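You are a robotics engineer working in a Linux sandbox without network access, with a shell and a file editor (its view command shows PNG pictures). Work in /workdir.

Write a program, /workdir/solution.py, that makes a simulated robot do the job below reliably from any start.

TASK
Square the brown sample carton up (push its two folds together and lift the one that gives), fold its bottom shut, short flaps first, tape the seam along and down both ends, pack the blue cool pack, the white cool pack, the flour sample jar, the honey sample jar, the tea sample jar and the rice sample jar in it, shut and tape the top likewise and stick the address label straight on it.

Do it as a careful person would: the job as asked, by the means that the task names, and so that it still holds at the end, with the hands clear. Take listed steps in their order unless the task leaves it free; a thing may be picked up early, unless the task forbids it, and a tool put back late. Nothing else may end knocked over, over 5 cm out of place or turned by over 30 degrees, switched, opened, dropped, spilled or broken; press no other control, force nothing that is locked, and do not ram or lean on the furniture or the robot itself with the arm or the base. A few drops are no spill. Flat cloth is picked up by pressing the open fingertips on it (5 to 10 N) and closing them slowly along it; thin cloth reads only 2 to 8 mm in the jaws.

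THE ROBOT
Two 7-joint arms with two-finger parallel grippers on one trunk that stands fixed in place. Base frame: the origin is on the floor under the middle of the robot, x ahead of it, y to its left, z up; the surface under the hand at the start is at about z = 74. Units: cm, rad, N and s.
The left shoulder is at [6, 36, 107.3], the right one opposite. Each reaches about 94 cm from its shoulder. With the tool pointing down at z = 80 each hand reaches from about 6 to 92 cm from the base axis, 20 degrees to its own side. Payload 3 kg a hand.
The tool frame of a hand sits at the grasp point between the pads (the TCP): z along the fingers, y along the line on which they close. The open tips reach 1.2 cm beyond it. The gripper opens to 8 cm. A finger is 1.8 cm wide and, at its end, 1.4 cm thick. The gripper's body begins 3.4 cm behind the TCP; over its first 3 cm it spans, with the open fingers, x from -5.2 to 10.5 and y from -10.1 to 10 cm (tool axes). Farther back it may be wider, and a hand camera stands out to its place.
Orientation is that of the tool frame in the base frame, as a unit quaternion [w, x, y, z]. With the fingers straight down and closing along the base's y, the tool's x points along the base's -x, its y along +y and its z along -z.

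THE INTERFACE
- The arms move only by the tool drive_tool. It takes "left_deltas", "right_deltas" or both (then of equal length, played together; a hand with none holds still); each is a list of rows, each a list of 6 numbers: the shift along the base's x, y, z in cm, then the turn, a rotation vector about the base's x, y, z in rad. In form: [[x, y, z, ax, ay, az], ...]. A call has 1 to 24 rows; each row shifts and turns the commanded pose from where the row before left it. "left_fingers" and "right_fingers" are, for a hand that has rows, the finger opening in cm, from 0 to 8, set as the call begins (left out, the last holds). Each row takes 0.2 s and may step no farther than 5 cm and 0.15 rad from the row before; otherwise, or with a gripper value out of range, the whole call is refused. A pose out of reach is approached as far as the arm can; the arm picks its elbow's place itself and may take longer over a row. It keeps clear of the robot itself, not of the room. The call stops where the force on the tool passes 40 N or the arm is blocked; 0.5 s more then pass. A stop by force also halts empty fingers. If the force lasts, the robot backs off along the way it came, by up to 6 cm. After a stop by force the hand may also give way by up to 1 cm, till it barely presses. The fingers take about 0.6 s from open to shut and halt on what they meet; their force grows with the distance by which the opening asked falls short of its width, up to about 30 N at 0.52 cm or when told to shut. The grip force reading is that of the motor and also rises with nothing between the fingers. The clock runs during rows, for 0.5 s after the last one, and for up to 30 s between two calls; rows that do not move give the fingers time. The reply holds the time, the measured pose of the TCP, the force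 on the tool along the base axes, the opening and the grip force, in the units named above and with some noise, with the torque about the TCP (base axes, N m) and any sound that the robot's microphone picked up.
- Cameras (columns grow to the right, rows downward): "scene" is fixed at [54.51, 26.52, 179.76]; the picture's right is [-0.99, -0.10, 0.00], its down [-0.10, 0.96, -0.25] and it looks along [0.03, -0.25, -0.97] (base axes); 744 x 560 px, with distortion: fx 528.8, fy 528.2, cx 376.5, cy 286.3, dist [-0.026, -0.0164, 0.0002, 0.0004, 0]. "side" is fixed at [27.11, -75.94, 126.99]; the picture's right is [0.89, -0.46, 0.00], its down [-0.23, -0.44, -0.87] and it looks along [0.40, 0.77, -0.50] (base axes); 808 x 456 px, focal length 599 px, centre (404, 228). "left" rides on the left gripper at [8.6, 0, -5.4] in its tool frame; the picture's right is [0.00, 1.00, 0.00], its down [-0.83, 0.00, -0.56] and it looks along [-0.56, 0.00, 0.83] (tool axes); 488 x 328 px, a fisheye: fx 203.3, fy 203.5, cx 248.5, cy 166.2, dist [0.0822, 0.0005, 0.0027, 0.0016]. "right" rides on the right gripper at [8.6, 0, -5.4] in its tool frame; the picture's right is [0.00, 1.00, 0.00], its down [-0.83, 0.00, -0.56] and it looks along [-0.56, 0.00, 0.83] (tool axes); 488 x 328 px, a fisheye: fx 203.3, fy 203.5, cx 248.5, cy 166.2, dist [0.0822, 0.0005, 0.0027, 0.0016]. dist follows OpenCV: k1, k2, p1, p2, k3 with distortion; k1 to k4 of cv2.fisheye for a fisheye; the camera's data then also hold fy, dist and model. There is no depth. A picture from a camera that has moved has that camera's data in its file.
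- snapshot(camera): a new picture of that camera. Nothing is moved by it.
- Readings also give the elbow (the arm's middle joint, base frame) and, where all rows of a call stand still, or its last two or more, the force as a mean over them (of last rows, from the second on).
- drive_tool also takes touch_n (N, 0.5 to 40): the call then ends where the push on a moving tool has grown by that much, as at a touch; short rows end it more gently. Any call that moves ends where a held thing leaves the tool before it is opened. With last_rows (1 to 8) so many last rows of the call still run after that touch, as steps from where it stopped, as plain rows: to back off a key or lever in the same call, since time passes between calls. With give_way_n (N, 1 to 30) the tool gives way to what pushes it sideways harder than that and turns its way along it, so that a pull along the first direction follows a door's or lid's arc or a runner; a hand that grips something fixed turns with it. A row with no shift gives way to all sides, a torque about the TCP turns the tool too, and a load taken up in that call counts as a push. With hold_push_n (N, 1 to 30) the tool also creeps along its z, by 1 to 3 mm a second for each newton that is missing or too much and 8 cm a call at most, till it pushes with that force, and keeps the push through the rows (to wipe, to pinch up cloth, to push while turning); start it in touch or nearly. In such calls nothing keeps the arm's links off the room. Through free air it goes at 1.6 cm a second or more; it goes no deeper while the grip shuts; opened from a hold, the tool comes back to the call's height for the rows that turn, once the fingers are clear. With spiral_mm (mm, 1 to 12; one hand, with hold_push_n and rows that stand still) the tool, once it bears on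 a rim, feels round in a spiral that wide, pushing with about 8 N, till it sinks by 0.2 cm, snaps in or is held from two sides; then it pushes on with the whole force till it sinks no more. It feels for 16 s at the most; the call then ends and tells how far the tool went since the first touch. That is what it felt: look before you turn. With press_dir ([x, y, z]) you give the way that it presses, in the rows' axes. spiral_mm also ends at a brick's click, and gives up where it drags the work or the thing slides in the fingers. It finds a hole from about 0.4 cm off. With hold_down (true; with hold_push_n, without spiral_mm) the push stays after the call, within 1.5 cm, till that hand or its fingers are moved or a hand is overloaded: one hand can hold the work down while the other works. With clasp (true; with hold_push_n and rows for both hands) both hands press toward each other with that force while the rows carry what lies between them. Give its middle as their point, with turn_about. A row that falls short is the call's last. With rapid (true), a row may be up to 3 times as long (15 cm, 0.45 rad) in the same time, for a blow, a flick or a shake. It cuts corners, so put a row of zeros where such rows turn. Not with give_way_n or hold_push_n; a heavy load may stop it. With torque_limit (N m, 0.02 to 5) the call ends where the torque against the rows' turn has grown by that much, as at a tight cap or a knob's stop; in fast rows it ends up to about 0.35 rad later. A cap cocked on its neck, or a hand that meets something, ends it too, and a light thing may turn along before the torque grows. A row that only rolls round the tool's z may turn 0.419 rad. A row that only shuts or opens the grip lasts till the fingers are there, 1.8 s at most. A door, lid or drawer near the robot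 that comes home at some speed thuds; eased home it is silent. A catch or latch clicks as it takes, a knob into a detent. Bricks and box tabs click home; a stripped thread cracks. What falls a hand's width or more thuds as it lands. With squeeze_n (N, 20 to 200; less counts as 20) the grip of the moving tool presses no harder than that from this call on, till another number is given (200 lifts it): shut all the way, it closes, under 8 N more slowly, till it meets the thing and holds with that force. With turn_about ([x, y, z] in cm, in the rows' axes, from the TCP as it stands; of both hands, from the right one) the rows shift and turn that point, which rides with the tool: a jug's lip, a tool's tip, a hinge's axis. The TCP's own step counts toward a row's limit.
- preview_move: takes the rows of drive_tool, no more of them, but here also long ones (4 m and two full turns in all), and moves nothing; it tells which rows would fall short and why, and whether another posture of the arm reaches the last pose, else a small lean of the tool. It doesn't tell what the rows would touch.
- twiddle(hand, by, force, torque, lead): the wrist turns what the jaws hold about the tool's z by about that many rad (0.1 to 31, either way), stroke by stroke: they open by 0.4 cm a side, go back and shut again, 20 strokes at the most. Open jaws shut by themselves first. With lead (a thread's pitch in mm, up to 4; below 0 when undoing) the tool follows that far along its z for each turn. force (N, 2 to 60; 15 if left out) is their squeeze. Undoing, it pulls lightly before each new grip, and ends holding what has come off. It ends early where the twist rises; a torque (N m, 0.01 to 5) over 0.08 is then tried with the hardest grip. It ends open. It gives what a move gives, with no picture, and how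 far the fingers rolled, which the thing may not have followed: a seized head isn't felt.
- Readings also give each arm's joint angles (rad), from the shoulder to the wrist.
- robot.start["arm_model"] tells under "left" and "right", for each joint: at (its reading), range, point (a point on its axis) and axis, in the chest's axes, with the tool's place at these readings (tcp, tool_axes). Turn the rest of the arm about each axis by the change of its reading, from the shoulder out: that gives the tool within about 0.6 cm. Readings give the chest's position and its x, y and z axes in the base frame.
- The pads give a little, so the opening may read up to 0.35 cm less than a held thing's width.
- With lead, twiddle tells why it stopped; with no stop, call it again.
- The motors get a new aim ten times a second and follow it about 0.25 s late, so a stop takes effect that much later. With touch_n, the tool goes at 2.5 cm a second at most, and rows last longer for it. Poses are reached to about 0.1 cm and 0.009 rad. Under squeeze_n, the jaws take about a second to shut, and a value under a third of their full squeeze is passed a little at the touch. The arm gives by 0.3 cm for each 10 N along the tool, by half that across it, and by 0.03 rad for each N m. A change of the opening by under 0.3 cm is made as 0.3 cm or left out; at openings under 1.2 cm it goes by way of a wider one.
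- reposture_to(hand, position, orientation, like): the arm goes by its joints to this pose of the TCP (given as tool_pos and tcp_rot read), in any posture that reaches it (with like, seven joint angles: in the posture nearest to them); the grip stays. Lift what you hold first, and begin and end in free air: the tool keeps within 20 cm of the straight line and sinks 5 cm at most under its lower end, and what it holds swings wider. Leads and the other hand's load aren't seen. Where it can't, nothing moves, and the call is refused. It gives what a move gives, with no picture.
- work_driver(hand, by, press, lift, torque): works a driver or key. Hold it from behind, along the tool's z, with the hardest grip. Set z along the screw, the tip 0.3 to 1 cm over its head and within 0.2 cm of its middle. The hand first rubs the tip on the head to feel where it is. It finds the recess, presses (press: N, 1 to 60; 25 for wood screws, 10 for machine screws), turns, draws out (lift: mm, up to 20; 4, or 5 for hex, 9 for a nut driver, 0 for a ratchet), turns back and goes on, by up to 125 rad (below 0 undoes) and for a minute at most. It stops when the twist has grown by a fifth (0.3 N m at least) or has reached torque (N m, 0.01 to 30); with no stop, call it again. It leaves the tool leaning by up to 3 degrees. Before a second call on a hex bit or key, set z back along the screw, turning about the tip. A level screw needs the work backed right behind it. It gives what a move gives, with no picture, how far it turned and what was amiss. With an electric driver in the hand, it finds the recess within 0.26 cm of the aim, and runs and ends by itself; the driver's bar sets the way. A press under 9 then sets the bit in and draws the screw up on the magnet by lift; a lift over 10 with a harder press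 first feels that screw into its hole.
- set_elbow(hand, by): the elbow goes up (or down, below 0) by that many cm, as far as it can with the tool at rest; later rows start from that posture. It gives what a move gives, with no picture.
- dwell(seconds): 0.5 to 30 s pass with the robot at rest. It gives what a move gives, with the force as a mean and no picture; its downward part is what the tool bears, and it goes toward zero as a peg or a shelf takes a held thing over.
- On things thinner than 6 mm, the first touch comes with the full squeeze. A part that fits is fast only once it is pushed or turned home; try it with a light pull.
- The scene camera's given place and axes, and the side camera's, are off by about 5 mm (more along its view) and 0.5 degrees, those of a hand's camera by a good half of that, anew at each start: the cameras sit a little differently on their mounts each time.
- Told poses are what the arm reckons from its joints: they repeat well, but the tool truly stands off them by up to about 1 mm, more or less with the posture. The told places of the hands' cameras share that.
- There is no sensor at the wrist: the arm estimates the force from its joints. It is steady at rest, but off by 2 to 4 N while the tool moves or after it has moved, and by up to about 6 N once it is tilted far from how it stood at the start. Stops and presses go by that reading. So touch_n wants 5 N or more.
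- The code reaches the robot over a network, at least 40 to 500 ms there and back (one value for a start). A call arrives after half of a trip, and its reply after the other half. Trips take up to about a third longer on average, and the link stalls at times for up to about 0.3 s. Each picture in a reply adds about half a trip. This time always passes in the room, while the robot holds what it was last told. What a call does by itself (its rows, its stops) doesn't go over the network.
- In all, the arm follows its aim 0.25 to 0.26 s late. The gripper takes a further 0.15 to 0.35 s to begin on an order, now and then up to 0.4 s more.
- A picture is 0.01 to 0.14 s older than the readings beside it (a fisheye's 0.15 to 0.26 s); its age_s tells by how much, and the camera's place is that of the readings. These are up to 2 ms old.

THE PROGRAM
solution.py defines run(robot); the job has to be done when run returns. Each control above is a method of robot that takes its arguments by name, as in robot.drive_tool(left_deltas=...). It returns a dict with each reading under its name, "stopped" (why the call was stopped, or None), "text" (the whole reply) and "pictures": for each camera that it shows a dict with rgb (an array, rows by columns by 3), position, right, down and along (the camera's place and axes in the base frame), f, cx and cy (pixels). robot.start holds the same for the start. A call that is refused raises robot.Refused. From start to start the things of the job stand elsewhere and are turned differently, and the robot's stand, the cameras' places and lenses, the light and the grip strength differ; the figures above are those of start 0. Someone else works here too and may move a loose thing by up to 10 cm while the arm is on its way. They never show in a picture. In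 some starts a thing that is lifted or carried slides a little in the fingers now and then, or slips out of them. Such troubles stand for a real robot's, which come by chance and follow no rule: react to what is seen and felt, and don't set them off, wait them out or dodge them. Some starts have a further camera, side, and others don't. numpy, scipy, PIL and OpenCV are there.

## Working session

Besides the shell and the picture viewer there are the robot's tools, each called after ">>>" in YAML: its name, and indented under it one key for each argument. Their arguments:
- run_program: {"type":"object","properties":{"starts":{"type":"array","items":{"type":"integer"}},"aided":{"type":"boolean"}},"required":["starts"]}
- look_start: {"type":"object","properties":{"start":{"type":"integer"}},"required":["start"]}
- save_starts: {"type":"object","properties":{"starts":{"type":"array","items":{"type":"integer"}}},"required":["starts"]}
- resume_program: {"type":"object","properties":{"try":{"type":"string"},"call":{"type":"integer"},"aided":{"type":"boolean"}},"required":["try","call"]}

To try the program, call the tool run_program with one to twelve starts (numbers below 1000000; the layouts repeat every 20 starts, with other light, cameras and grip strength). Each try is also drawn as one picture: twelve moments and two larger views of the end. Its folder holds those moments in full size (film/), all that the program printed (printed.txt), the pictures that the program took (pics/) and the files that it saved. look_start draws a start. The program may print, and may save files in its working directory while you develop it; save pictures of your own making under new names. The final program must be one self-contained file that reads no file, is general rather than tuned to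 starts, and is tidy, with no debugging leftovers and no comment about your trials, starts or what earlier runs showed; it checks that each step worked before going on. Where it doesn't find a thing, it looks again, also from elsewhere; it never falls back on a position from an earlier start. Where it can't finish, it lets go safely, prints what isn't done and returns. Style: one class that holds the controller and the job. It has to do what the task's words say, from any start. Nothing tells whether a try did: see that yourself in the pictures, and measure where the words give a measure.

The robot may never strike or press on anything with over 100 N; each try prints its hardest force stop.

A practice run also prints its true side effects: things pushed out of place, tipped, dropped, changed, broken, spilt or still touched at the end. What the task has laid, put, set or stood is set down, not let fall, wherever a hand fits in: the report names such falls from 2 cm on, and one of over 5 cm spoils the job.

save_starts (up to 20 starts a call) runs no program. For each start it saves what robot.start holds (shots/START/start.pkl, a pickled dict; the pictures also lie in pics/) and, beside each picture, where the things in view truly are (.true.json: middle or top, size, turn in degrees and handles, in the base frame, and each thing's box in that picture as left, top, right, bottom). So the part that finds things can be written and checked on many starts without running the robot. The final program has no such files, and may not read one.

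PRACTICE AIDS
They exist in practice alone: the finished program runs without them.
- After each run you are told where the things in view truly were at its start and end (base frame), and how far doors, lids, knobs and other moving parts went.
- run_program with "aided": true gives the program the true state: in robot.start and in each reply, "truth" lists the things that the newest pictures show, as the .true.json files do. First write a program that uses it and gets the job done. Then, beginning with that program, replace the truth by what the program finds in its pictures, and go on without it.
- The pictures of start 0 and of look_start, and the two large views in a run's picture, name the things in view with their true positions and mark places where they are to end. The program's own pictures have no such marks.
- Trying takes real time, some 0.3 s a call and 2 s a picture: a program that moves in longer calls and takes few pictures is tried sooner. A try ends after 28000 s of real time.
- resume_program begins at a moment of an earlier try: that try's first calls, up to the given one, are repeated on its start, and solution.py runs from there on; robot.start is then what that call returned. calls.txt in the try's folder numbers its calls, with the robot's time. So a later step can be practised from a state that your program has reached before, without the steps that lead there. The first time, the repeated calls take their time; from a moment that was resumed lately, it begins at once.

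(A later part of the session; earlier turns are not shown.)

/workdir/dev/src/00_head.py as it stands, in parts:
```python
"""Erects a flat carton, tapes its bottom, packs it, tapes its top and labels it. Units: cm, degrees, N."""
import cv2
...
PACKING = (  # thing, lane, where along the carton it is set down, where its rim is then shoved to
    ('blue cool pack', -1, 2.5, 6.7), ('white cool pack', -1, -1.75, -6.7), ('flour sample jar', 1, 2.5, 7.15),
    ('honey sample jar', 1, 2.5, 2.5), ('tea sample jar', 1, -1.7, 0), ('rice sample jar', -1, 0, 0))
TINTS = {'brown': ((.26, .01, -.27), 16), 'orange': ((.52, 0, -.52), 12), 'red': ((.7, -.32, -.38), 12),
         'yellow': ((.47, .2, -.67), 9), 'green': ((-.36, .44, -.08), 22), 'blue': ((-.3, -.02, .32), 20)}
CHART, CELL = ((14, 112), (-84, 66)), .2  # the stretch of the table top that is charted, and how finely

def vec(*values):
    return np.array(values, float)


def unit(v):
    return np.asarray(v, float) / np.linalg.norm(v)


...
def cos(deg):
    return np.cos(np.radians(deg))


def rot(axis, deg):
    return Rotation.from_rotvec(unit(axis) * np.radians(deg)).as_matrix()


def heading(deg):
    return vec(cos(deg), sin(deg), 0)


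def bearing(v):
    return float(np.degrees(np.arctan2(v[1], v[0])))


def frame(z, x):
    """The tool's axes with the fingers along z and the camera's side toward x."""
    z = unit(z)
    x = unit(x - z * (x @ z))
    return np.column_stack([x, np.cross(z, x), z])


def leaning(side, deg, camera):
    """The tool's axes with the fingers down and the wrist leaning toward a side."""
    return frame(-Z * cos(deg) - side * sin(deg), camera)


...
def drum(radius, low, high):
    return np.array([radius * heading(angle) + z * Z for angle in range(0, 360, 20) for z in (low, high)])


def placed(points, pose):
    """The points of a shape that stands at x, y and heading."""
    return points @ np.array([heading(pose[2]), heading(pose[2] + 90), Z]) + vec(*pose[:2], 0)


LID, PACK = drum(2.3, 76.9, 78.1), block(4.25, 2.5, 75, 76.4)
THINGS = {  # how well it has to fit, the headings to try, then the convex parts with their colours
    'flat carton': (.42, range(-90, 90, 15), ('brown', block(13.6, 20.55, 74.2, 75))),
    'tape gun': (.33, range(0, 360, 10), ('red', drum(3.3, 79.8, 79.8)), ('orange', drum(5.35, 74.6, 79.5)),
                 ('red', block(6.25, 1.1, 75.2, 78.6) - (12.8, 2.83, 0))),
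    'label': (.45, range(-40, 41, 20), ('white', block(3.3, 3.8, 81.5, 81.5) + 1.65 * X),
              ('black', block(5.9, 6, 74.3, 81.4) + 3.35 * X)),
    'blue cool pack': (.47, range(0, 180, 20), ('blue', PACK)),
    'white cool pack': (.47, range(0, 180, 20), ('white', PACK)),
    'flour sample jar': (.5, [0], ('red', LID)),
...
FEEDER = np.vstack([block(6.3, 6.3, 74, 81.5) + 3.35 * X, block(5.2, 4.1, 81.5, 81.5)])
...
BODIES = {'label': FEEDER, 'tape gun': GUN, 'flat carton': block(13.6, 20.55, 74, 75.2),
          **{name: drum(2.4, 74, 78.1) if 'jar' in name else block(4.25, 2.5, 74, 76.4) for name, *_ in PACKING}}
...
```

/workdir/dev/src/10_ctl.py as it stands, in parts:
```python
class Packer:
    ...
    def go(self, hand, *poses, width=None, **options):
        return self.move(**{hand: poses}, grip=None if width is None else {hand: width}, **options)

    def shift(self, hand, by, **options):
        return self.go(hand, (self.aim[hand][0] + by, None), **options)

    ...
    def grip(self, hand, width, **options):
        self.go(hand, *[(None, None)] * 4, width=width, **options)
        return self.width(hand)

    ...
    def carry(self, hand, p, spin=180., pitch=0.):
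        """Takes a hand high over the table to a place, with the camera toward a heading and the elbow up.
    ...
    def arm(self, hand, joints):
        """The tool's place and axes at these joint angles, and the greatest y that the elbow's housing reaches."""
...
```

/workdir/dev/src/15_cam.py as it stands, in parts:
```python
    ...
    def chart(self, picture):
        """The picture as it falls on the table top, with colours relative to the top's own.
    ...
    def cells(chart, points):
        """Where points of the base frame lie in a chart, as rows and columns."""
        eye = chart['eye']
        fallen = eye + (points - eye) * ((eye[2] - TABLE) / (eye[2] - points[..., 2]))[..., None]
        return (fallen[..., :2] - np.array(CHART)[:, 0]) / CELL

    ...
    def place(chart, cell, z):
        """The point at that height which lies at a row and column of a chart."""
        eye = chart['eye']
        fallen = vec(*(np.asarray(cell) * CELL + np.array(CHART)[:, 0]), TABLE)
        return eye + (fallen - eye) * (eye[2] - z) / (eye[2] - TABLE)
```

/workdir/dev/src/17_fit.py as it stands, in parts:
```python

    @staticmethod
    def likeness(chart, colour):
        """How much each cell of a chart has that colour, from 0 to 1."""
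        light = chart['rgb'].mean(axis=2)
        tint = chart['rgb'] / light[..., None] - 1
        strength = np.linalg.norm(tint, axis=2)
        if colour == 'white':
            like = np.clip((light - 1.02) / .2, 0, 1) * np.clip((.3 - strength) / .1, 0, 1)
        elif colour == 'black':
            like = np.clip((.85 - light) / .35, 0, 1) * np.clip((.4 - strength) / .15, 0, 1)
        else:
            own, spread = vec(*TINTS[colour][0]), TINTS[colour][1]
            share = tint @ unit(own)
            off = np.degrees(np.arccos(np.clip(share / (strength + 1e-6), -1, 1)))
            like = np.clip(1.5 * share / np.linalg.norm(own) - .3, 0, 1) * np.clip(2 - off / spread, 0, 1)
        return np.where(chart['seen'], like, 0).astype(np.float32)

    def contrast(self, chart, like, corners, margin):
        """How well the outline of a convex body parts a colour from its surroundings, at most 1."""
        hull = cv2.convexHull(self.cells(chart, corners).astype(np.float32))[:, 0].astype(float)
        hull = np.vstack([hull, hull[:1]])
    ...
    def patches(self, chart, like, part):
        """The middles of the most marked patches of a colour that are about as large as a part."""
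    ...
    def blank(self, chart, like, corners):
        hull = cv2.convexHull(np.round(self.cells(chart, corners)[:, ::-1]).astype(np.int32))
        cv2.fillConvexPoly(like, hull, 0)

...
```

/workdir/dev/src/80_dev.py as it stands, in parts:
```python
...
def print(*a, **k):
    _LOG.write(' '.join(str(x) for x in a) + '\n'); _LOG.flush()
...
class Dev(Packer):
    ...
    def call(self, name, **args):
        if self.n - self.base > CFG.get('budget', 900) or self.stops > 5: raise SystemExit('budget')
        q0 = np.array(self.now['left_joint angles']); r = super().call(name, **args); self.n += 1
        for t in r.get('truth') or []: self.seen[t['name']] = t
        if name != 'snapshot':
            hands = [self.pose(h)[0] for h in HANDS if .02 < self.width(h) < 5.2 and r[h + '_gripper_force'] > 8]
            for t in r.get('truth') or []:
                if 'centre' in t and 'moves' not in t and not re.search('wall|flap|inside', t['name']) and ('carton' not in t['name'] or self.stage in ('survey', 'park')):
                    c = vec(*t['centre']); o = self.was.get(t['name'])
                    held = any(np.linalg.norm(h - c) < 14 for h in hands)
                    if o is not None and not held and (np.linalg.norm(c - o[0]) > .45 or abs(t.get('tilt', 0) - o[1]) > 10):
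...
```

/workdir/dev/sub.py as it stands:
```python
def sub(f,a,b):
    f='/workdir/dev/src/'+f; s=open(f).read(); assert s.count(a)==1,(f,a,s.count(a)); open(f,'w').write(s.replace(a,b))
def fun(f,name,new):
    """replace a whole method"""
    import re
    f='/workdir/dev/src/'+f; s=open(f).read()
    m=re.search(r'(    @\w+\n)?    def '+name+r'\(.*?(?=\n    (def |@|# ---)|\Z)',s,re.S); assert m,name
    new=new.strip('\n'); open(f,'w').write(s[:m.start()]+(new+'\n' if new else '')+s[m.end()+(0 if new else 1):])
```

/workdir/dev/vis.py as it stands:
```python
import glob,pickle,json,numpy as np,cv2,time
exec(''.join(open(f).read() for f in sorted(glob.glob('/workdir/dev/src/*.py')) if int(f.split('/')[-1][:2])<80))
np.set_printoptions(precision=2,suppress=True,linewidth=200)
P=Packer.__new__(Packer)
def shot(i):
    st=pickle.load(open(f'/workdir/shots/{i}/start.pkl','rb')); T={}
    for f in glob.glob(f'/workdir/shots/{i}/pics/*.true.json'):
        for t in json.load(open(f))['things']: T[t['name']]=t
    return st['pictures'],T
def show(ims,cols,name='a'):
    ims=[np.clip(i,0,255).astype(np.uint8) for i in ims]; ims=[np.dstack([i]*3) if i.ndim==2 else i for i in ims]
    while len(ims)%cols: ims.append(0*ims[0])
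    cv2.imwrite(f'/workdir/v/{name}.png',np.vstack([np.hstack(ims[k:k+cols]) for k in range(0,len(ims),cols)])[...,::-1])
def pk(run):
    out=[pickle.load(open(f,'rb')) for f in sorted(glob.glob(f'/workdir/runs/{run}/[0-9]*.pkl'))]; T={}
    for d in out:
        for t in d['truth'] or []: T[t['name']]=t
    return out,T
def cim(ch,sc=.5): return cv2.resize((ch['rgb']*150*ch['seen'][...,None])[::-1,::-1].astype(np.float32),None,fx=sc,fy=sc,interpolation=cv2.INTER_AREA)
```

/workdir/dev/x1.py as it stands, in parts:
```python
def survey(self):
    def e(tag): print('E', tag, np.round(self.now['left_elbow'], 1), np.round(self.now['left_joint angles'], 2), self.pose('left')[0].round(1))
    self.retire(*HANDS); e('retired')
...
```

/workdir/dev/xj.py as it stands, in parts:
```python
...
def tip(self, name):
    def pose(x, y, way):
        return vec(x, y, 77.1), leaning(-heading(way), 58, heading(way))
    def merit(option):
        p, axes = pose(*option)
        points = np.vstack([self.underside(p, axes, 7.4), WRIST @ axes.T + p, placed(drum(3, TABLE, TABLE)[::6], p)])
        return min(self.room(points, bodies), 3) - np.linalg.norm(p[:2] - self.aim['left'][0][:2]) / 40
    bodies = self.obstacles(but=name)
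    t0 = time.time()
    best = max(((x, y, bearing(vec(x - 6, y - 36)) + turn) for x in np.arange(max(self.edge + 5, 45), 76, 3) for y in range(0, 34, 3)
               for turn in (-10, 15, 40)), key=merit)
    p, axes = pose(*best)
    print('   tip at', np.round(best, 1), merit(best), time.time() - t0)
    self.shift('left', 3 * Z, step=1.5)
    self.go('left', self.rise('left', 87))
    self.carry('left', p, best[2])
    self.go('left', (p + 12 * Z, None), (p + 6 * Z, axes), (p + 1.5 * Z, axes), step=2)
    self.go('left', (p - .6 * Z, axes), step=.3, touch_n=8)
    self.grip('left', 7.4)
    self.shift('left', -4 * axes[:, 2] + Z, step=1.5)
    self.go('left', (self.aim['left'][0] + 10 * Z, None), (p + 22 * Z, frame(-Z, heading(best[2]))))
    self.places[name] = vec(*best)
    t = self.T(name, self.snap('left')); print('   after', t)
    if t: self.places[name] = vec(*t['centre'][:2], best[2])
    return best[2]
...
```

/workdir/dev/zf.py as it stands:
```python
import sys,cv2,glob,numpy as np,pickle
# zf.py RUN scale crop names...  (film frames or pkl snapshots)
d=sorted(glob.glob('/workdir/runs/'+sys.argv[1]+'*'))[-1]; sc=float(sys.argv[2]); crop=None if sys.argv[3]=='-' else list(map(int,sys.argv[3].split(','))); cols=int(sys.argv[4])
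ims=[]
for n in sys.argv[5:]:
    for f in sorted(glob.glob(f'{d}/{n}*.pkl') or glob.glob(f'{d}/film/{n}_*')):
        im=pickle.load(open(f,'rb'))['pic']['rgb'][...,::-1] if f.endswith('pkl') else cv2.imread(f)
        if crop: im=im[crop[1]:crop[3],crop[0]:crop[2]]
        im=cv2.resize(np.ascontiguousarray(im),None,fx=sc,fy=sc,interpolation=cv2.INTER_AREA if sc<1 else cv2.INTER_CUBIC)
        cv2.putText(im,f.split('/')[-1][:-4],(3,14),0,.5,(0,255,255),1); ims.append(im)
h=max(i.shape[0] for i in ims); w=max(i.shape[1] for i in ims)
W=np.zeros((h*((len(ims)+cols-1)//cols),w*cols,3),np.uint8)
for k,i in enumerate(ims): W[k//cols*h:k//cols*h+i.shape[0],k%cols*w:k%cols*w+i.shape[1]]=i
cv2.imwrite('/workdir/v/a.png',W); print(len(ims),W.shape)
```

```bash
cd /workdir/dev; cat > t3.py <<'E'
from vis import *
st=pickle.load(open('/workdir/shots/5/start.pkl','rb'))
class R:
    start=st
    def reposture_to(**k): print('like',np.array(k['like']), 'out',p.arm('left',np.array(k['like']))[2]); return {**st,'stopped':None}
p=Packer(R); p.wall=55.8
for x,y,s in ((45,18,-34.8),(45,6,2.4),(42.5,41,0)):
    p.aim['left']=(vec(0,0,110),None); p.carry('left',vec(x,y,106),s)
for f in sorted(glob.glob('/workdir/runs/05[45]_start[45]/*pack_left.pkl')+glob.glob('/workdir/runs/055*/*exp_left.pkl')):
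    r=pickle.load(open(f,'rb'))['read']; q=np.array(r['left_joint angles']); t,ax,o=p.arm('left',q)
    print(f[14:28],t.round(0),'spin',round(bearing(ax[:,0])),q,'out',round(o,1),r['left_elbow'])
E
python3 t3.py; grep -h "^\[34\]\|^\[35\]" -A0 ../runs/055*/log.txt | cut -c1-100; cat ../runs/055*/printed.txt | head
```

```text
like [ 0.43 -0.34  0.    2.47 -0.    1.02 -3.32] out 50.04098560731543
like [ 0.66 -0.15  0.    2.27 -0.    1.02 -2.44] out 45.95596435853117
like [-0.14 -0.55  0.    2.64 -0.    1.05 -3.28] out 48.156247527600385
054_start4/252 [44. 25. 94.] spin 151 [ 0.25 -0.2   0.03  2.65 -0.02  0.79 -0.21] out 48.5 [7.71, 35.3, 139.9]
054_start4/273 [58. 39. 94.] spin 121 [ 0.08  0.12 -0.12  2.27 -0.11  0.8  -1.  ] out 49.5 [17.99, 35.99, 137.7]
054_start4/294 [43.  8. 94.] spin -2 [ 0.63 -0.03  0.02  2.48  0.    0.69 -2.53] out 43.6 [11.8, 31.61, 139.09]
054_start4/315 [43. 42. 94.] spin -1 [-0.11 -0.31 -0.05  2.79 -0.02  0.66 -3.3 ] out 49.6 [4.3, 36.2, 139.9]
054_start4/335 [55. 16. 94.] spin -2 [ 0.45  0.13 -0.06  2.28  0.01  0.73 -2.8 ] out 44.1 [17.22, 31.19, 137.61]
054_start4/350 [57. 25. 94.] spin 18 [ 0.2   0.09  0.01  2.36 -0.09  0.61 -2.53] out 47.0 [16.69, 33.71, 138.09]
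054_start5/247 [43. 28. 94.] spin -116 [ 0.21 -0.28 -0.02  2.75  0.15  0.7   1.19] out 49.7 [5.31, 36.28, 139.92]
054_start5/268 [59. 38. 94.] spin -128 [ 0.03  0.16 -0.08  2.21  0.12  0.84  0.76] out 49.8 [19.29, 36.29, 137.1]
054_start5/289 [44. 10. 94.] spin 0 [ 0.61 -0.07 -0.    2.52  0.    0.68 -2.54] out 44.7 [11.11, 32.51, 139.41]
054_start5/310 [73. 26. 94.] spin 87 [ 0.13  0.53  0.02  1.67 -0.01  0.95 -1.47] out 46.3 [28.81, 32.88, 130.5]
054_start5/330 [51. 10. 94.] spin 0 [ 0.51  0.12  0.01  2.29  0.    0.74 -2.62] out 42.7 [16.29, 30.1, 137.72]
054_start5/345 [60. 23. 94.] spin -23 [ 0.29  0.16 -0.07  2.27  0.05  0.61 -3.35] out 46.1 [18.7, 32.7, 137.2]
055_start5/025 [45.  6. 99.] spin 2 [ 1.24 -0.07 -0.58  2.36 -0.05  0.84 -2.4 ] out 45.2 [11.82, 33.2, 139.29]
[34] 73s exp L[45.0,18.0,106.0] F[1,0,-1] w4.6g32 R[58.1,-30.0,112.0] F[2,0,1] w8.0 C[62.2,-9.3,74.2
[35] 76s exp L[45.0,18.0,105.7] F[1,-2,-2] w4.6g32 elb-0.3 C[62.2,-9.3,74.2]y-99t0 | the left forear
```

```bash
cd /workdir/dev; cat > t4.py <<'E'
from vis import *
st=pickle.load(open('/workdir/shots/5/start.pkl','rb'))
class R: start=st
p=Packer(R); p.wall=200
def ik(hand,pose,like):
    pos,axes=pose
    def misfit(j):
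        t,tool,_=p.arm(hand,j); return np.r_[t-pos,30*Rotation.from_matrix(tool@axes.T).as_rotvec(),.2*(j-like)]
    low,high=np.array(p.arms[hand]['range']).T+[[.06],[-.06]]
    r=optimize.least_squares(misfit,np.clip(like,low,high),bounds=(low,high)); return r.x,np.linalg.norm(r.fun[:6])
for r in (43,50,56,64,72):
  for turn in (0,30,90,150,180):
    h=-25; x,y,_=vec(6,36,0)+r*heading(h); way=h+turn
    q,e=ik('left',(vec(x,y,77.1),leaning(-heading(way),58,heading(way))),np.array([.43,.2,0,2,0,1,np.radians(turn-180)]))
    print(r,turn,q,round(e,2),'out',round(p.arm('left',q)[2],1))
E
python3 t4.py
```

```text
43 0 [ 2.4   1.67 -0.86  2.75  0.12 -0.52 -1.32] 13.63 out 20.7
43 30 [ 2.11  1.46 -0.96  2.75  0.01 -0.52 -1.31] 2.62 out 13.0
43 90 [ 0.95  0.57 -0.19  2.31 -1.03  1.04 -0.34] 0.0 out 29.0
43 150 [ 0.68  0.76 -0.1   1.87 -0.26  1.49 -0.23] 0.0 out 31.5
43 180 [ 0.43  0.8   0.    1.78 -0.    1.58  0.  ] 0.0 out 36.9
50 0 [ 0.44  0.52 -0.    2.51  0.   -0.52 -3.14] 13.28 out 39.1
50 30 [ 1.89  1.43 -1.01  2.56  0.01 -0.52 -1.48] 1.89 out 10.2
50 90 [ 0.98  0.68 -0.28  2.1  -0.95  1.03 -0.49] 0.0 out 26.9
50 150 [ 0.67  0.92 -0.12  1.54 -0.25  1.64 -0.3 ] 0.0 out 30.2
50 180 [ 0.44  0.98  0.    1.42 -0.    1.76  0.  ] 0.0 out 35.8
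56 0 [ 0.44  0.65 -0.    2.32  0.   -0.52 -3.14] 11.21 out 37.9
56 30 [ 1.72  1.41 -1.02  2.39  0.02 -0.52 -1.6 ] 0.77 out 10.1
56 90 [ 1.01  0.8  -0.34  1.9  -0.86  1.04 -0.62] 0.0 out 25.1
56 150 [ 0.66  1.12 -0.14  1.17 -0.24  1.81 -0.36] 0.01 out 29.4
56 180 [ 0.44  1.22  0.    0.95 -0.    1.98  0.  ] 0.01 out 35.1
64 0 [ 0.44  0.83 -0.    2.06  0.   -0.52 -3.14] 8.12 out 36.6
64 30 [ 1.33  1.2  -0.7   2.07  0.64 -0.52 -2.53] 0.01 out 15.8
64 90 [ 0.99  0.98 -0.4   1.59 -0.73  1.08 -0.79] 0.0 out 23.5
64 150 [ 0.68  1.5  -0.41  0.47 -0.03  2.07 -0.52] 2.78 out 29.8
64 180 [ 0.44  1.46 -0.    0.47  0.    2.14 -0.  ] 4.82 out 35.2
72 0 [ 0.44  1.01 -0.    1.76  0.   -0.52 -3.14] 4.54 out 35.6
72 30 [ 0.33  0.87  0.18  1.7  -2.19  0.66 -0.66] 0.01 out 37.9
72 90 [ 0.91  1.23 -0.43  1.13 -0.6   1.21 -0.98] 0.0 out 23.6
72 150 [ 0.69  1.48 -0.45  0.47 -0.01  1.96 -0.55] 9.11 out 29.9
72 180 [ 0.44  1.43 -0.    0.47  0.    2.03 -0.  ] 11.29 out 35.1
```

```bash
cd /workdir/dev; python3 - <<'E'
s=open('xj.py').read()
a=s.index("    best = max(("); b=s.index("    self.places[name] = vec(*best)")
s=s[:a]+'''    best = max(((*(vec(6, 36, 0) + r * heading(h))[:2], h + turn) for r in range(42, 57, 2) for h in range(-48, 1, 4)
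               for turn in (90, 120, 150, 180) if 6 + r * cos(h) > self.edge + 5), key=merit)
    p, axes = pose(*best)
    print('   tip at', np.round(best, 1), merit(best), time.time() - t0)
    self.shift('left', 3 * Z, step=1.5)
    self.carry('left', p, best[2])
    self.go('left', (p + 18 * Z, axes), (p + 1.5 * Z, axes), step=3)
    self.go('left', (p - .6 * Z, axes), step=.3, touch_n=8)
    self.grip('left', 7.4)
    self.go('left', (p - 3 * axes[:, 2] + 2 * Z, None), (p + 18 * Z, None), (p + 29 * Z, frame(-Z, heading(best[2]))), step=3)
'''+s[b:]
open('xj.py','w').write(s)
E
./b notruth rows=24 budget=400 x=xj.py
```

```text
(no output)
```

>>> run_program:
  starts: [5]
  aided: true

```text
start 5: the program ran to its end; ended at 431 s after 216 calls; force stops 0; side effects: none; picture: runs/056_start5/film.png
truly, at the start (base frame, cm): brown sample carton middle [62.2, -9.3, 74.2], turned -99.0 degrees; blue cool pack middle [43.1, 29.0, 75.2], turned 154.0 degrees; brown sample carton inside top [57.8, -8.6, 82.8], turned -99.0 degrees; white cool pack middle [59.5, 38.8, 75.2], turned 142.0 degrees; flour sample jar middle [43.6, 9.7, 76.0], turned -117.0 degrees; honey sample jar middle [73.2, 26.4, 76.0], turned -91.0 degrees; tea sample jar middle [51.5, 10.1, 76.0], turned 105.0 degrees; rice sample jar middle [60.0, 23.6, 76.0], turned -81.0 degrees; address label middle [67.8, 15.6, 81.5], turned -90.0 degrees; brown sample carton front top flap middle [71.5, -10.8, 74.2], turned to 0.0 degrees (shut 90.0, open 0.0); brown sample carton left top flap middle [71.6, -7.3, 74.9], turned to 0.0 degrees (shut 90.0, open 0.0); brown sample carton left wall middle [62.8, -5.8, 74.9], turned to 2.0 degrees (shut 90.0, open 0.0); brown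 sample carton back top flap middle [68.8, -27.6, 75.2], turned to 0.0 degrees (shut 90.0, open 0.0); brown sample carton back wall middle [59.5, -26.1, 75.2], turned to 178.0 degrees (shut 90.0, open 0.0); brown sample carton left bottom flap middle [53.9, -4.4, 74.9], turned to 0.0 degrees (shut 90.0, open 0.0); brown sample carton front bottom flap middle [52.9, -7.8, 74.2], turned to 0.0 degrees (shut 90.0, open 0.0)
truly, at the end (base frame, cm): brown sample carton middle [62.2, -9.3, 74.2], turned -99.0 degrees; blue cool pack middle [43.1, 29.0, 75.2], turned 154.0 degrees; brown sample carton inside top [57.8, -8.6, 82.8], turned -99.0 degrees; white cool pack middle [59.5, 38.8, 75.2], turned 142.0 degrees; flour sample jar middle [40.1, 8.3, 76.0], turned -111.0 degrees; honey sample jar middle [38.1, -3.9, 76.0], turned 180.0 degrees; tea sample jar middle [51.0, 15.0, 76.3], turned 152.0 degrees; rice sample jar middle [53.7, 28.2, 76.3], turned -9.0 degrees; address label middle [67.8, 15.6, 81.5], turned -90.0 degrees; brown sample carton back wall middle [59.5, -26.1, 75.2], turned to 178.0 degrees (shut 90.0, open 0.0); brown sample carton right wall middle [58.9, -29.6, 74.5], turned to 2.0 degrees (shut 90.0, open 0.0); brown sample carton back bottom flap middle [50.2, -24.6, 75.2], turned to 0.0 degrees (shut 90.0, open 0.0); brown sample carton right bottom flap middle [50.1, -28.1, 74.5], turned to -0.0 degrees (shut 90.0, open 0.0); brown sample carton back top flap middle [68.8, -27.6, 75.2], turned to 0.0 degrees (shut 90.0, open 0.0); brown sample carton right top flap middle [67.8, -31.0, 74.5], turned to -0.0 degrees (shut 90.0, open 0.0); label feeder middle [70.4, 15.6, 77.7], turned -90.0 degrees
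truly, parts that move: brown sample carton front top flap turns from 90 (shut) to 0 (open) degrees: 0 at the start, 0 to 0 on the way, 0 at the end; brown sample carton left top flap turns from 90 (shut) to 0 (open) degrees: 0 at the start, 0 to 0 on the way, 0 at the end; brown sample carton left wall turns from 90 (shut) to 0 (open) degrees: 2 at the start, 2 to 2 on the way, 2 at the end; brown sample carton back top flap turns from 90 (shut) to 0 (open) degrees: 0 at the start, 0 to 0 on the way, 0 at the end; brown sample carton back wall turns from 90 (shut) to 0 (open) degrees: 178 at the start, 178 to 178 on the way, 178 at the end; brown sample carton left bottom flap turns from 90 (shut) to 0 (open) degrees: 0 at the start, 0 to 0 on the way, 0 at the end; brown sample carton front bottom flap turns from 90 (shut) to 0 (open) degrees: 0 at the start, 0 to 0 on the way, 0 at the end; brown sample carton right bottom flap turns from 90 (shut) to 0 (open) degrees: -0 at the start, -0 to -0 on the way, -0 at the end
```

```bash
cd /workdir/dev; ./lf 056 exp 260 | sed -E 's/ C\[[^ ]*//' | grep -E "after|tip at|  w |TROUBLE|elb|!q|\|" | sed "s/'size.*'yaw/yaw/; s/, 'foot.*//; s/stopped in row.*changed.*/touch/" | cut -c1-130; ls ../runs/056*/ | grep exp
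```

```text
   w 4.29
   tip at [41.2  6.4 50. ] 2.89 0.26
20 L[41.3,6.5,76.9] F[2,-1,1] w4.3g32 lw=2 | touch
   after {'name': 'flour sample jar', 'centre': [40.8, 5.9, 76.3], yaw': 138.0, 'tilt': 87
   w 4.59
   tip at [40.8 -2.6 72. ] 1.91 0.25
32 L[40.8,-2.7,77.3] F[1,-3,0] w4.6g32 lw=2 | touch
   after {'name': 'honey sample jar', 'centre': [40.3, -3.1, 76.3], yaw': 145.0, 'tilt': 87
   w 4.32
   tip at [49.9 16.5 66. ] 2.84 0.27
44 L[49.9,16.5,77.0] F[1,-1,0] w4.3g32 lw=2 | touch
   after {'name': 'tea sample jar', 'centre': [49.3, 16.0, 76.3], yaw': -21.0, 'tilt': 87
   w 4.32
   tip at [53.5 29.3 82. ] 1.40 0.26
56 L[53.6,29.3,77.1] F[2,-2,1] w4.3g32 lw=2 | touch
   after {'name': 'rice sample jar', 'centre': [53.5, 28.6, 76.3], yaw': 175.0, 'tilt': 87
   w 4.26
   tip at [43.2  9.  54. ] 2.90 0.26
77 L[43.1,8.9,77.0] F[-1,-2,1] w4.3g32 lw=2 | touch
   after {'name': 'flour sample jar', 'centre': [42.3, 7.9, 76.0], yaw': 171.0, 'tilt': 180
   w 4.26
   tip at [40.8 -2.6 42. ] 2.98 0.27
89 L[40.8,-2.7,77.1] F[0,-3,-2] w4.3g32 lw=2 | touch
   after {'name': 'honey sample jar', 'centre': [39.7, -3.6, 76.0], yaw': -148.0, 'tilt': 180
   w 4.29
   tip at [51.7 15.7 66. ] 2.51 0.25
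101 L[51.7,15.7,77.1] F[1,-2,0] w4.3g32 lw=2 | touch
   after None
   w 4.29
   tip at [53.5 29.3 82. ] 1.60 0.25
113 L[53.6,29.3,77.2] F[2,-2,1] w4.3g32  | touch
   after None
   w 4.32
   tip at [43.2  9.  54. ] 2.96 0.27
134 L[43.3,9.0,77.3] F[2,-3,0] w4.3g32  | touch
   after None
   w 4.32
   tip at [40.8 -2.6 42. ] 2.96 0.30
146 L[40.8,-2.7,77.2] F[1,-4,-1] w4.3g32  | touch
   after None
   w 4.32
   tip at [51.7 15.7 66. ] 2.00 0.30
   after None
   w 4.36
   tip at [53.5 29.3 82. ] 1.61 0.28
170 L[53.5,29.3,76.9] F[2,-1,2] w4.3g32 lw=2 | touch
   after {'name': 'rice sample jar', 'centre': [53.7, 28.2, 76.3], yaw': -9.0, 'tilt': 87
   w 4.52
   tip at [41.6 10.1 54. ] 2.95 0.28
191 L[41.7,10.1,77.9] F[1,-1,0] w4.5g32 lw=2 | touch
   after {'name': 'flour sample jar', 'centre': [40.1, 8.3, 76.0], yaw': -111.0, 'tilt': 0
   w 4.55
   tip at [40.8 -2.6 42. ] 3.0 0.27
203 L[40.8,-2.7,78.0] F[0,-3,1] w4.5g32 lw=2 | touch
   after {'name': 'honey sample jar', 'centre': [38.1, -3.9, 76.0], yaw': 180.0, 'tilt': 0
023_exp_left.pkl
035_exp_left.pkl
047_exp_left.pkl
059_exp_left.pkl
062_exp_left.pkl
065_exp_left.pkl
068_exp_scene.pkl
080_exp_left.pkl
092_exp_left.pkl
104_exp_left.pkl
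116_exp_left.pkl
119_exp_left.pkl
122_exp_left.pkl
125_exp_scene.pkl
137_exp_left.pkl
149_exp_left.pkl
161_exp_left.pkl
173_exp_left.pkl
176_exp_left.pkl
179_exp_left.pkl
182_exp_scene.pkl
194_exp_left.pkl
206_exp_left.pkl
209_exp_left.pkl
212_exp_left.pkl
215_exp_scene.pkl
state_exp.pkl
```

```bash
cd /workdir/dev; python3 zf.py 056 1.6 60,0,430,200 3 062_ 065_ 059_ 119_ 122_ 116_ 176_ 179_ 161_
```

```text
9 (960, 1776, 3)
```

View /workdir/v/a.png

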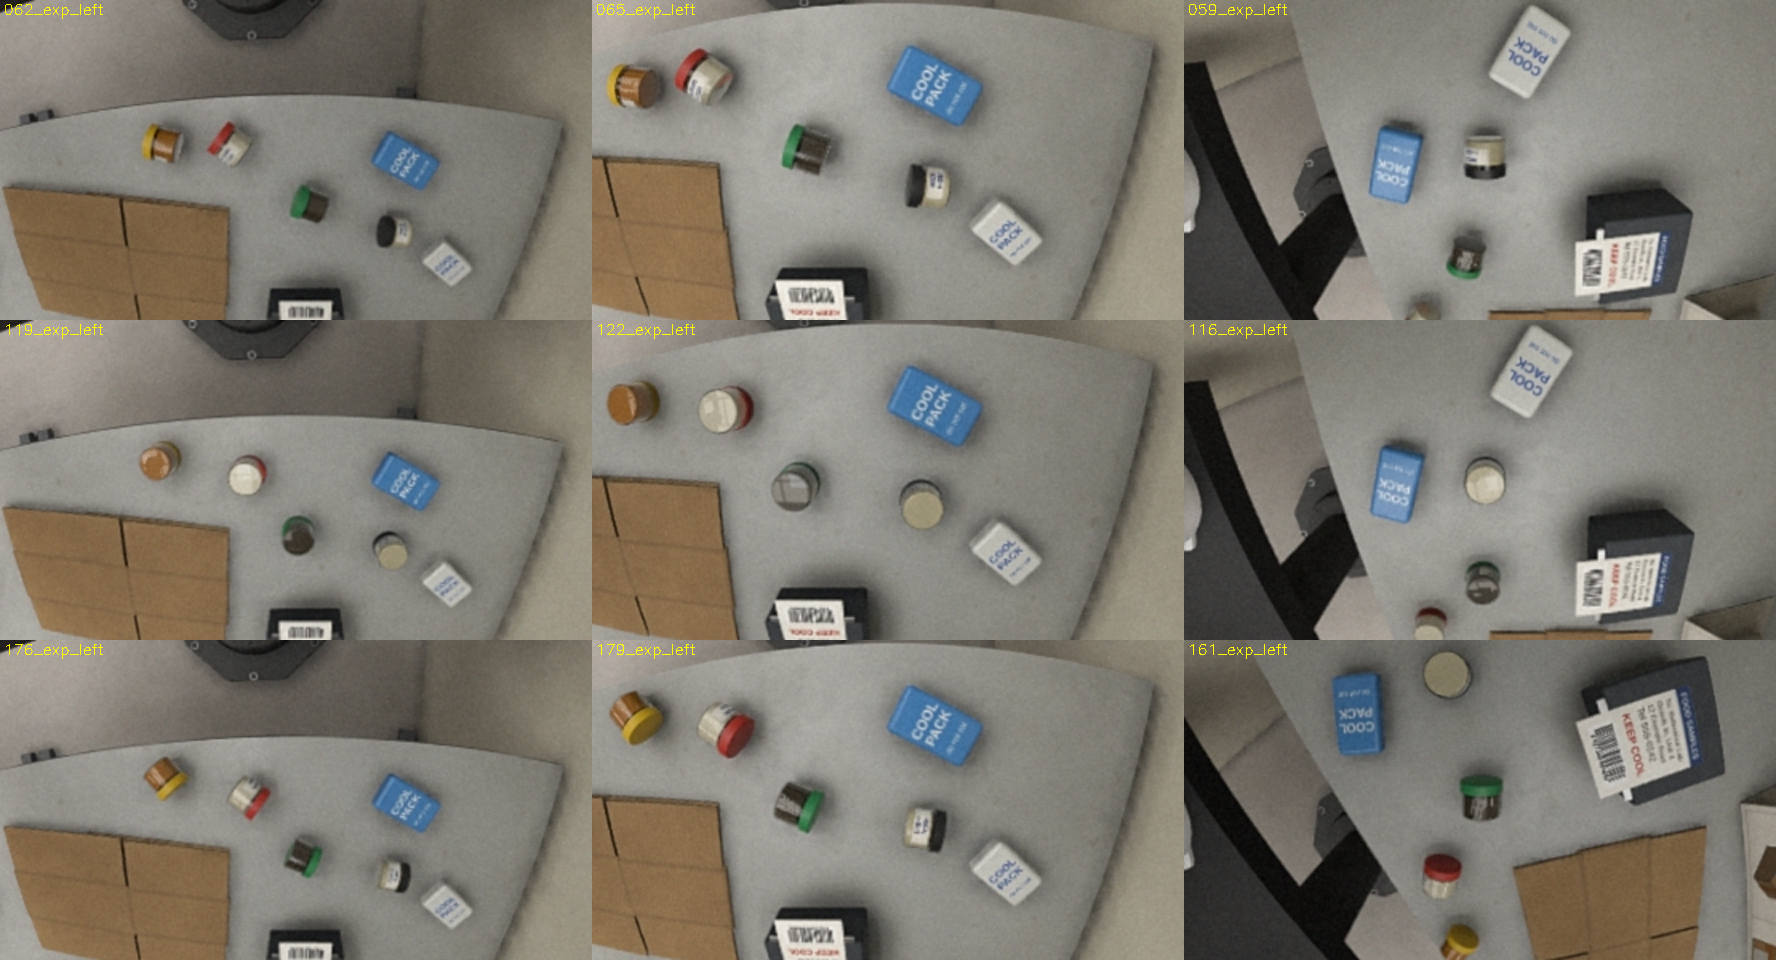

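```bash
cd /workdir/dev; python3 - <<'E'
from sub import *
fun('17_fit.py','likeness','''
    @staticmethod
    def likeness(chart, colour):
        """How much each cell of a chart has that colour, from 0 to 1."""
        light = chart['rgb'].mean(axis=2)
        tint = chart['rgb'] / light[..., None] - 1
        strength = np.linalg.norm(tint, axis=2)
        if colour == 'any':
            like = np.clip(np.max([(strength - .05) / .07, (light - 1.1) / .15, (.7 - light) / .2], axis=0), 0, 1)
        elif colour in WHITES:
            like = np.clip((light - WHITES[colour]) / .23, 0, 1) * np.clip((.3 - strength) / .1, 0, 1)
        elif colour == 'black':
            like = np.clip((.85 - light) / .35, 0, 1) * np.clip((.4 - strength) / .15, 0, 1)
        else:
            own, spread = vec(*TINTS[colour][0]), TINTS[colour][1]
            share = tint @ unit(own)
            off = np.degrees(np.arccos(np.clip(share / (strength + 1e-6), -1, 1)))
            like = np.clip(1.5 * share / np.linalg.norm(own) - .3, 0, 1) * np.clip(2 - off / spread, 0, 1)
        return np.where(chart['seen'], like, 0).astype(np.float32)
''')
sub('00_head.py',"CHART, CELL =","WHITES = {'white': 1, 'pale': .9}  # brightness against the table's from which on a thing counts as such\nCHART, CELL =")
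sub('00_head.py',"(.47, range(0, 180, 20), ('white', PACK))","(.44, range(0, 180, 20), ('pale', PACK))")
E
cat > v5.py <<'E'
from vis import *
import sys
def sight_jar(self, chart, name, others):
    lid, whole = (self.likeness(chart, colour) for colour in (THINGS[name][2][0], 'any'))
    for body in others:
        for like in (lid, whole): self.blank(chart, like, body)
    lid, whole = np.pad(lid, 50), np.pad(np.maximum(whole, lid), 50)
    found = [(0, None, 0)]
    for guess in self.patches(chart, whole[50:-50, 50:-50], drum(2.3, 74, 78.1)):
        if not self.edge < guess[0] < 90 or guess[1] > self.wall: continue
        row, column = np.round(self.cells(chart, guess)).astype(int)
        windows = [like[row + 5:row + 95, column + 5:column + 95] for like in (lid, whole)]
        for tilt, yaw in [(0, 0), (180, 0)] + [(90, yaw) for yaw in range(0, 360, 12)]:
            masks = np.zeros((2, 70, 70), np.float32)
            parts = [(part @ (rot(Z, yaw) @ rot(Y, tilt)).T + guess, shade) for part, shade in ((drum(2.3, .85, 2.05), 1), (drum(2.15, -2.05, .85), 0))]
            for corners, shade in sorted(parts, key=lambda part: -np.linalg.norm(part[0].mean(axis=0) - chart['eye'])):
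                hull = cv2.convexHull(np.round(self.cells(chart, corners) - (row - 35, column - 35))[:, ::-1].astype(np.int32))
                for mask, value in zip(masks, (shade, 1)): cv2.fillConvexPoly(mask, hull, value)
            near = cv2.dilate(masks[1], np.ones((9, 9)))
            error = sum(weight * cv2.matchTemplate(window, mask, cv2.TM_SQDIFF, mask=near) for window, mask, weight in zip(windows, masks, (1.5, 1))) / masks[1].sum()
            least, _, (right, down), _ = cv2.minMaxLoc(error)
            found.append((1 - least, vec(*self.place(chart, vec(row + down - 10, column + right - 10), guess[2])[:2], yaw), tilt))
    best = max(found, key=lambda f: f[0])
    return best, max([f[0] for f in found if f[2] != best[2]]+[0]), max([f[0] for f in found[1:] if np.linalg.norm(f[1][:2] - best[1][:2]) > 4], default=0)
P.edge=35; P.wall=55.8
T={}; ims=[]
for f in sorted(glob.glob('/workdir/runs/056*/[0-9]*.pkl')):
    d=pickle.load(open(f,'rb')); n=int(f.split('/')[-1][:3])
    for t in d['truth'] or []: T[t['name']]=t
    if n not in (5,8,59,62,65,68,116,119,122,125,173,176,179,182,194,209,212): continue
    ch=P.chart(d['pic']); out=''
    if n in (65,122,179): ims.append(255*P.likeness(ch,'any')[80:330,330:680])
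    for name,*_ in PACKING[2:]:
        t=T[name]; cell=P.cells(ch,vec(*t['centre'])).astype(int)
        if not ch['seen'][cell[0]-12:cell[0]+12,cell[1]-12:cell[1]+12].all(): out+=' '*36; continue
        others=[placed(BODIES[o],vec(*T[o]['centre'][:2],T[o]['yaw']+90))*1 for o,*_ in PACKING if o!=name]+[placed(FEEDER,(67.05,15.6,0)),placed(BODIES['flat carton'],(60.9,-17.7,-9))]
        (s,pl,tilt),alt,fal=sight_jar(P,ch,name,others)
        out+=f" |{name[:3]} {s:.2f} t{tilt:3d} y{pl[2]:3.0f} e{np.linalg.norm(pl[:2]-t['centre'][:2]):4.1f} a{alt:.2f} f{fal:.1f}" if pl is not None else ' | none'+' '*29
    print(n,out)
show(ims,3)
E
time python3 v5.py
```

```text
5  |flo 0.72 t  0 y  0 e 0.3 a0.38 f0.4                                     |tea 0.72 t  0 y  0 e 0.1 a0.45 f0.4 |ric 0.46 t  0 y  0 e 0.2 a0.28 f0.1
8  |flo 0.66 t  0 y  0 e 0.1 a0.35 f0.3 |hon 0.59 t  0 y  0 e 0.3 a0.33 f0.3 |tea 0.62 t  0 y  0 e 0.1 a0.43 f0.3 |ric 0.71 t  0 y  0 e 0.3 a0.27 f0.3
59  |flo 0.60 t 90 y228 e 0.5 a0.33 f0.3                                     |tea 0.63 t 90 y252 e 0.2 a0.39 f0.3 |ric 0.48 t 90 y264 e 0.1 a0.04 f0.1
62  |flo 0.55 t 90 y228 e 0.3 a0.28 f0.3 |hon 0.64 t 90 y252 e 0.1 a0.30 f0.3 |tea 0.75 t 90 y252 e 0.2 a0.29 f0.3 |ric 0.58 t 90 y264 e 0.2 a0.28 f0.3
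65  |flo 0.59 t 90 y240 e 0.3 a0.24 f0.0 |hon 0.69 t 90 y252 e 0.0 a0.37 f0.0 |tea 0.74 t 90 y252 e 0.2 a0.46 f0.0 |ric 0.65 t 90 y264 e 0.1 a0.14 f0.2
68  |flo 0.51 t180 y  0 e34.3 a0.38 f0.5 |hon 0.63 t 90 y252 e 0.6 a0.51 f0.5 |tea 0.72 t 90 y240 e 0.6 a0.51 f0.5 |ric 0.69 t 90 y264 e 0.9 a0.45 f0.5
116  |flo 0.54 t180 y  0 e 0.3 a0.31 f0.3                                     |tea 0.56 t180 y  0 e 2.1 a0.36 f0.3 |ric 0.57 t180 y  0 e 0.5 a0.35 f0.2
119  |flo 0.62 t180 y  0 e 0.2 a0.33 f0.3 |hon 0.80 t180 y  0 e 0.1 a0.54 f0.3 |tea 0.63 t180 y  0 e 2.6 a0.40 f0.3 |ric 0.69 t180 y  0 e 0.8 a0.28 f0.1
122  |flo 0.59 t180 y  0 e 0.1 a0.29 f0.1 |hon 0.81 t180 y  0 e 0.2 a0.59 f0.1 |tea 0.24 t180 y  0 e 2.2 a0.00 f0.1 |ric 0.73 t180 y  0 e 0.6 a0.40 f0.2
125  |flo 0.51 t180 y  0 e32.7 a0.39 f0.5 |hon 0.81 t180 y  0 e 0.5 a0.54 f0.5 |tea 0.70 t180 y  0 e 1.9 a0.42 f0.5 |ric 0.70 t180 y  0 e 1.1 a0.44 f0.5
173  |flo 0.66 t 90 y 60 e 0.3 a0.48 f0.3                                     |tea 0.69 t 90 y 60 e 0.2 a0.34 f0.3 |ric 0.44 t 90 y 84 e 0.2 a0.39 f0.2
176  |flo 0.50 t 90 y 48 e 0.3 a0.28 f0.3 |hon 0.75 t 90 y 36 e 0.2 a0.35 f0.3 |tea 0.64 t 90 y 60 e 0.4 a0.34 f0.3 |ric 0.47 t 90 y 84 e 0.5 a0.29 f0.3
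179  |flo 0.59 t 90 y 48 e 0.2 a0.17 f0.0 |hon 0.69 t 90 y 36 e 0.2 a0.39 f0.0 |tea 0.57 t 90 y 60 e 0.3 a0.27 f0.0 |ric 0.53 t 90 y 84 e 0.4 a0.12 f0.2
182  |flo 0.61 t 90 y 60 e 0.7 a0.53 f0.5 |hon 0.69 t 90 y 36 e 0.8 a0.53 f0.5 |tea 0.56 t 90 y 72 e 0.9 a0.53 f0.5 |ric 0.47 t 90 y 84 e 0.9 a0.45 f0.5
194  |flo 0.68 t  0 y  0 e 0.1 a0.35 f-0.0 |hon 0.76 t 90 y 36 e 0.2 a0.32 f-0.0 |tea 0.67 t 90 y 60 e 0.4 a0.36 f-0.0                                    
209  |flo 0.69 t  0 y  0 e 0.3 a0.37 f0.3 |hon 0.71 t  0 y  0 e 0.4 a0.40 f0.3 |tea 0.64 t 90 y 60 e 0.4 a0.34 f0.3 |ric 0.51 t 90 y 84 e 0.5 a0.28 f0.3
212  |flo 0.71 t  0 y  0 e 0.2 a0.32 f0.1 |hon 0.71 t  0 y  0 e 0.1 a0.53 f0.1 |tea 0.57 t 90 y 60 e 0.3 a0.28 f0.1 |ric 0.51 t 90 y 84 e 0.4 a0.11 f0.2
real	0m23.357s
user	0m22.614s
sys	0m0.384s
```

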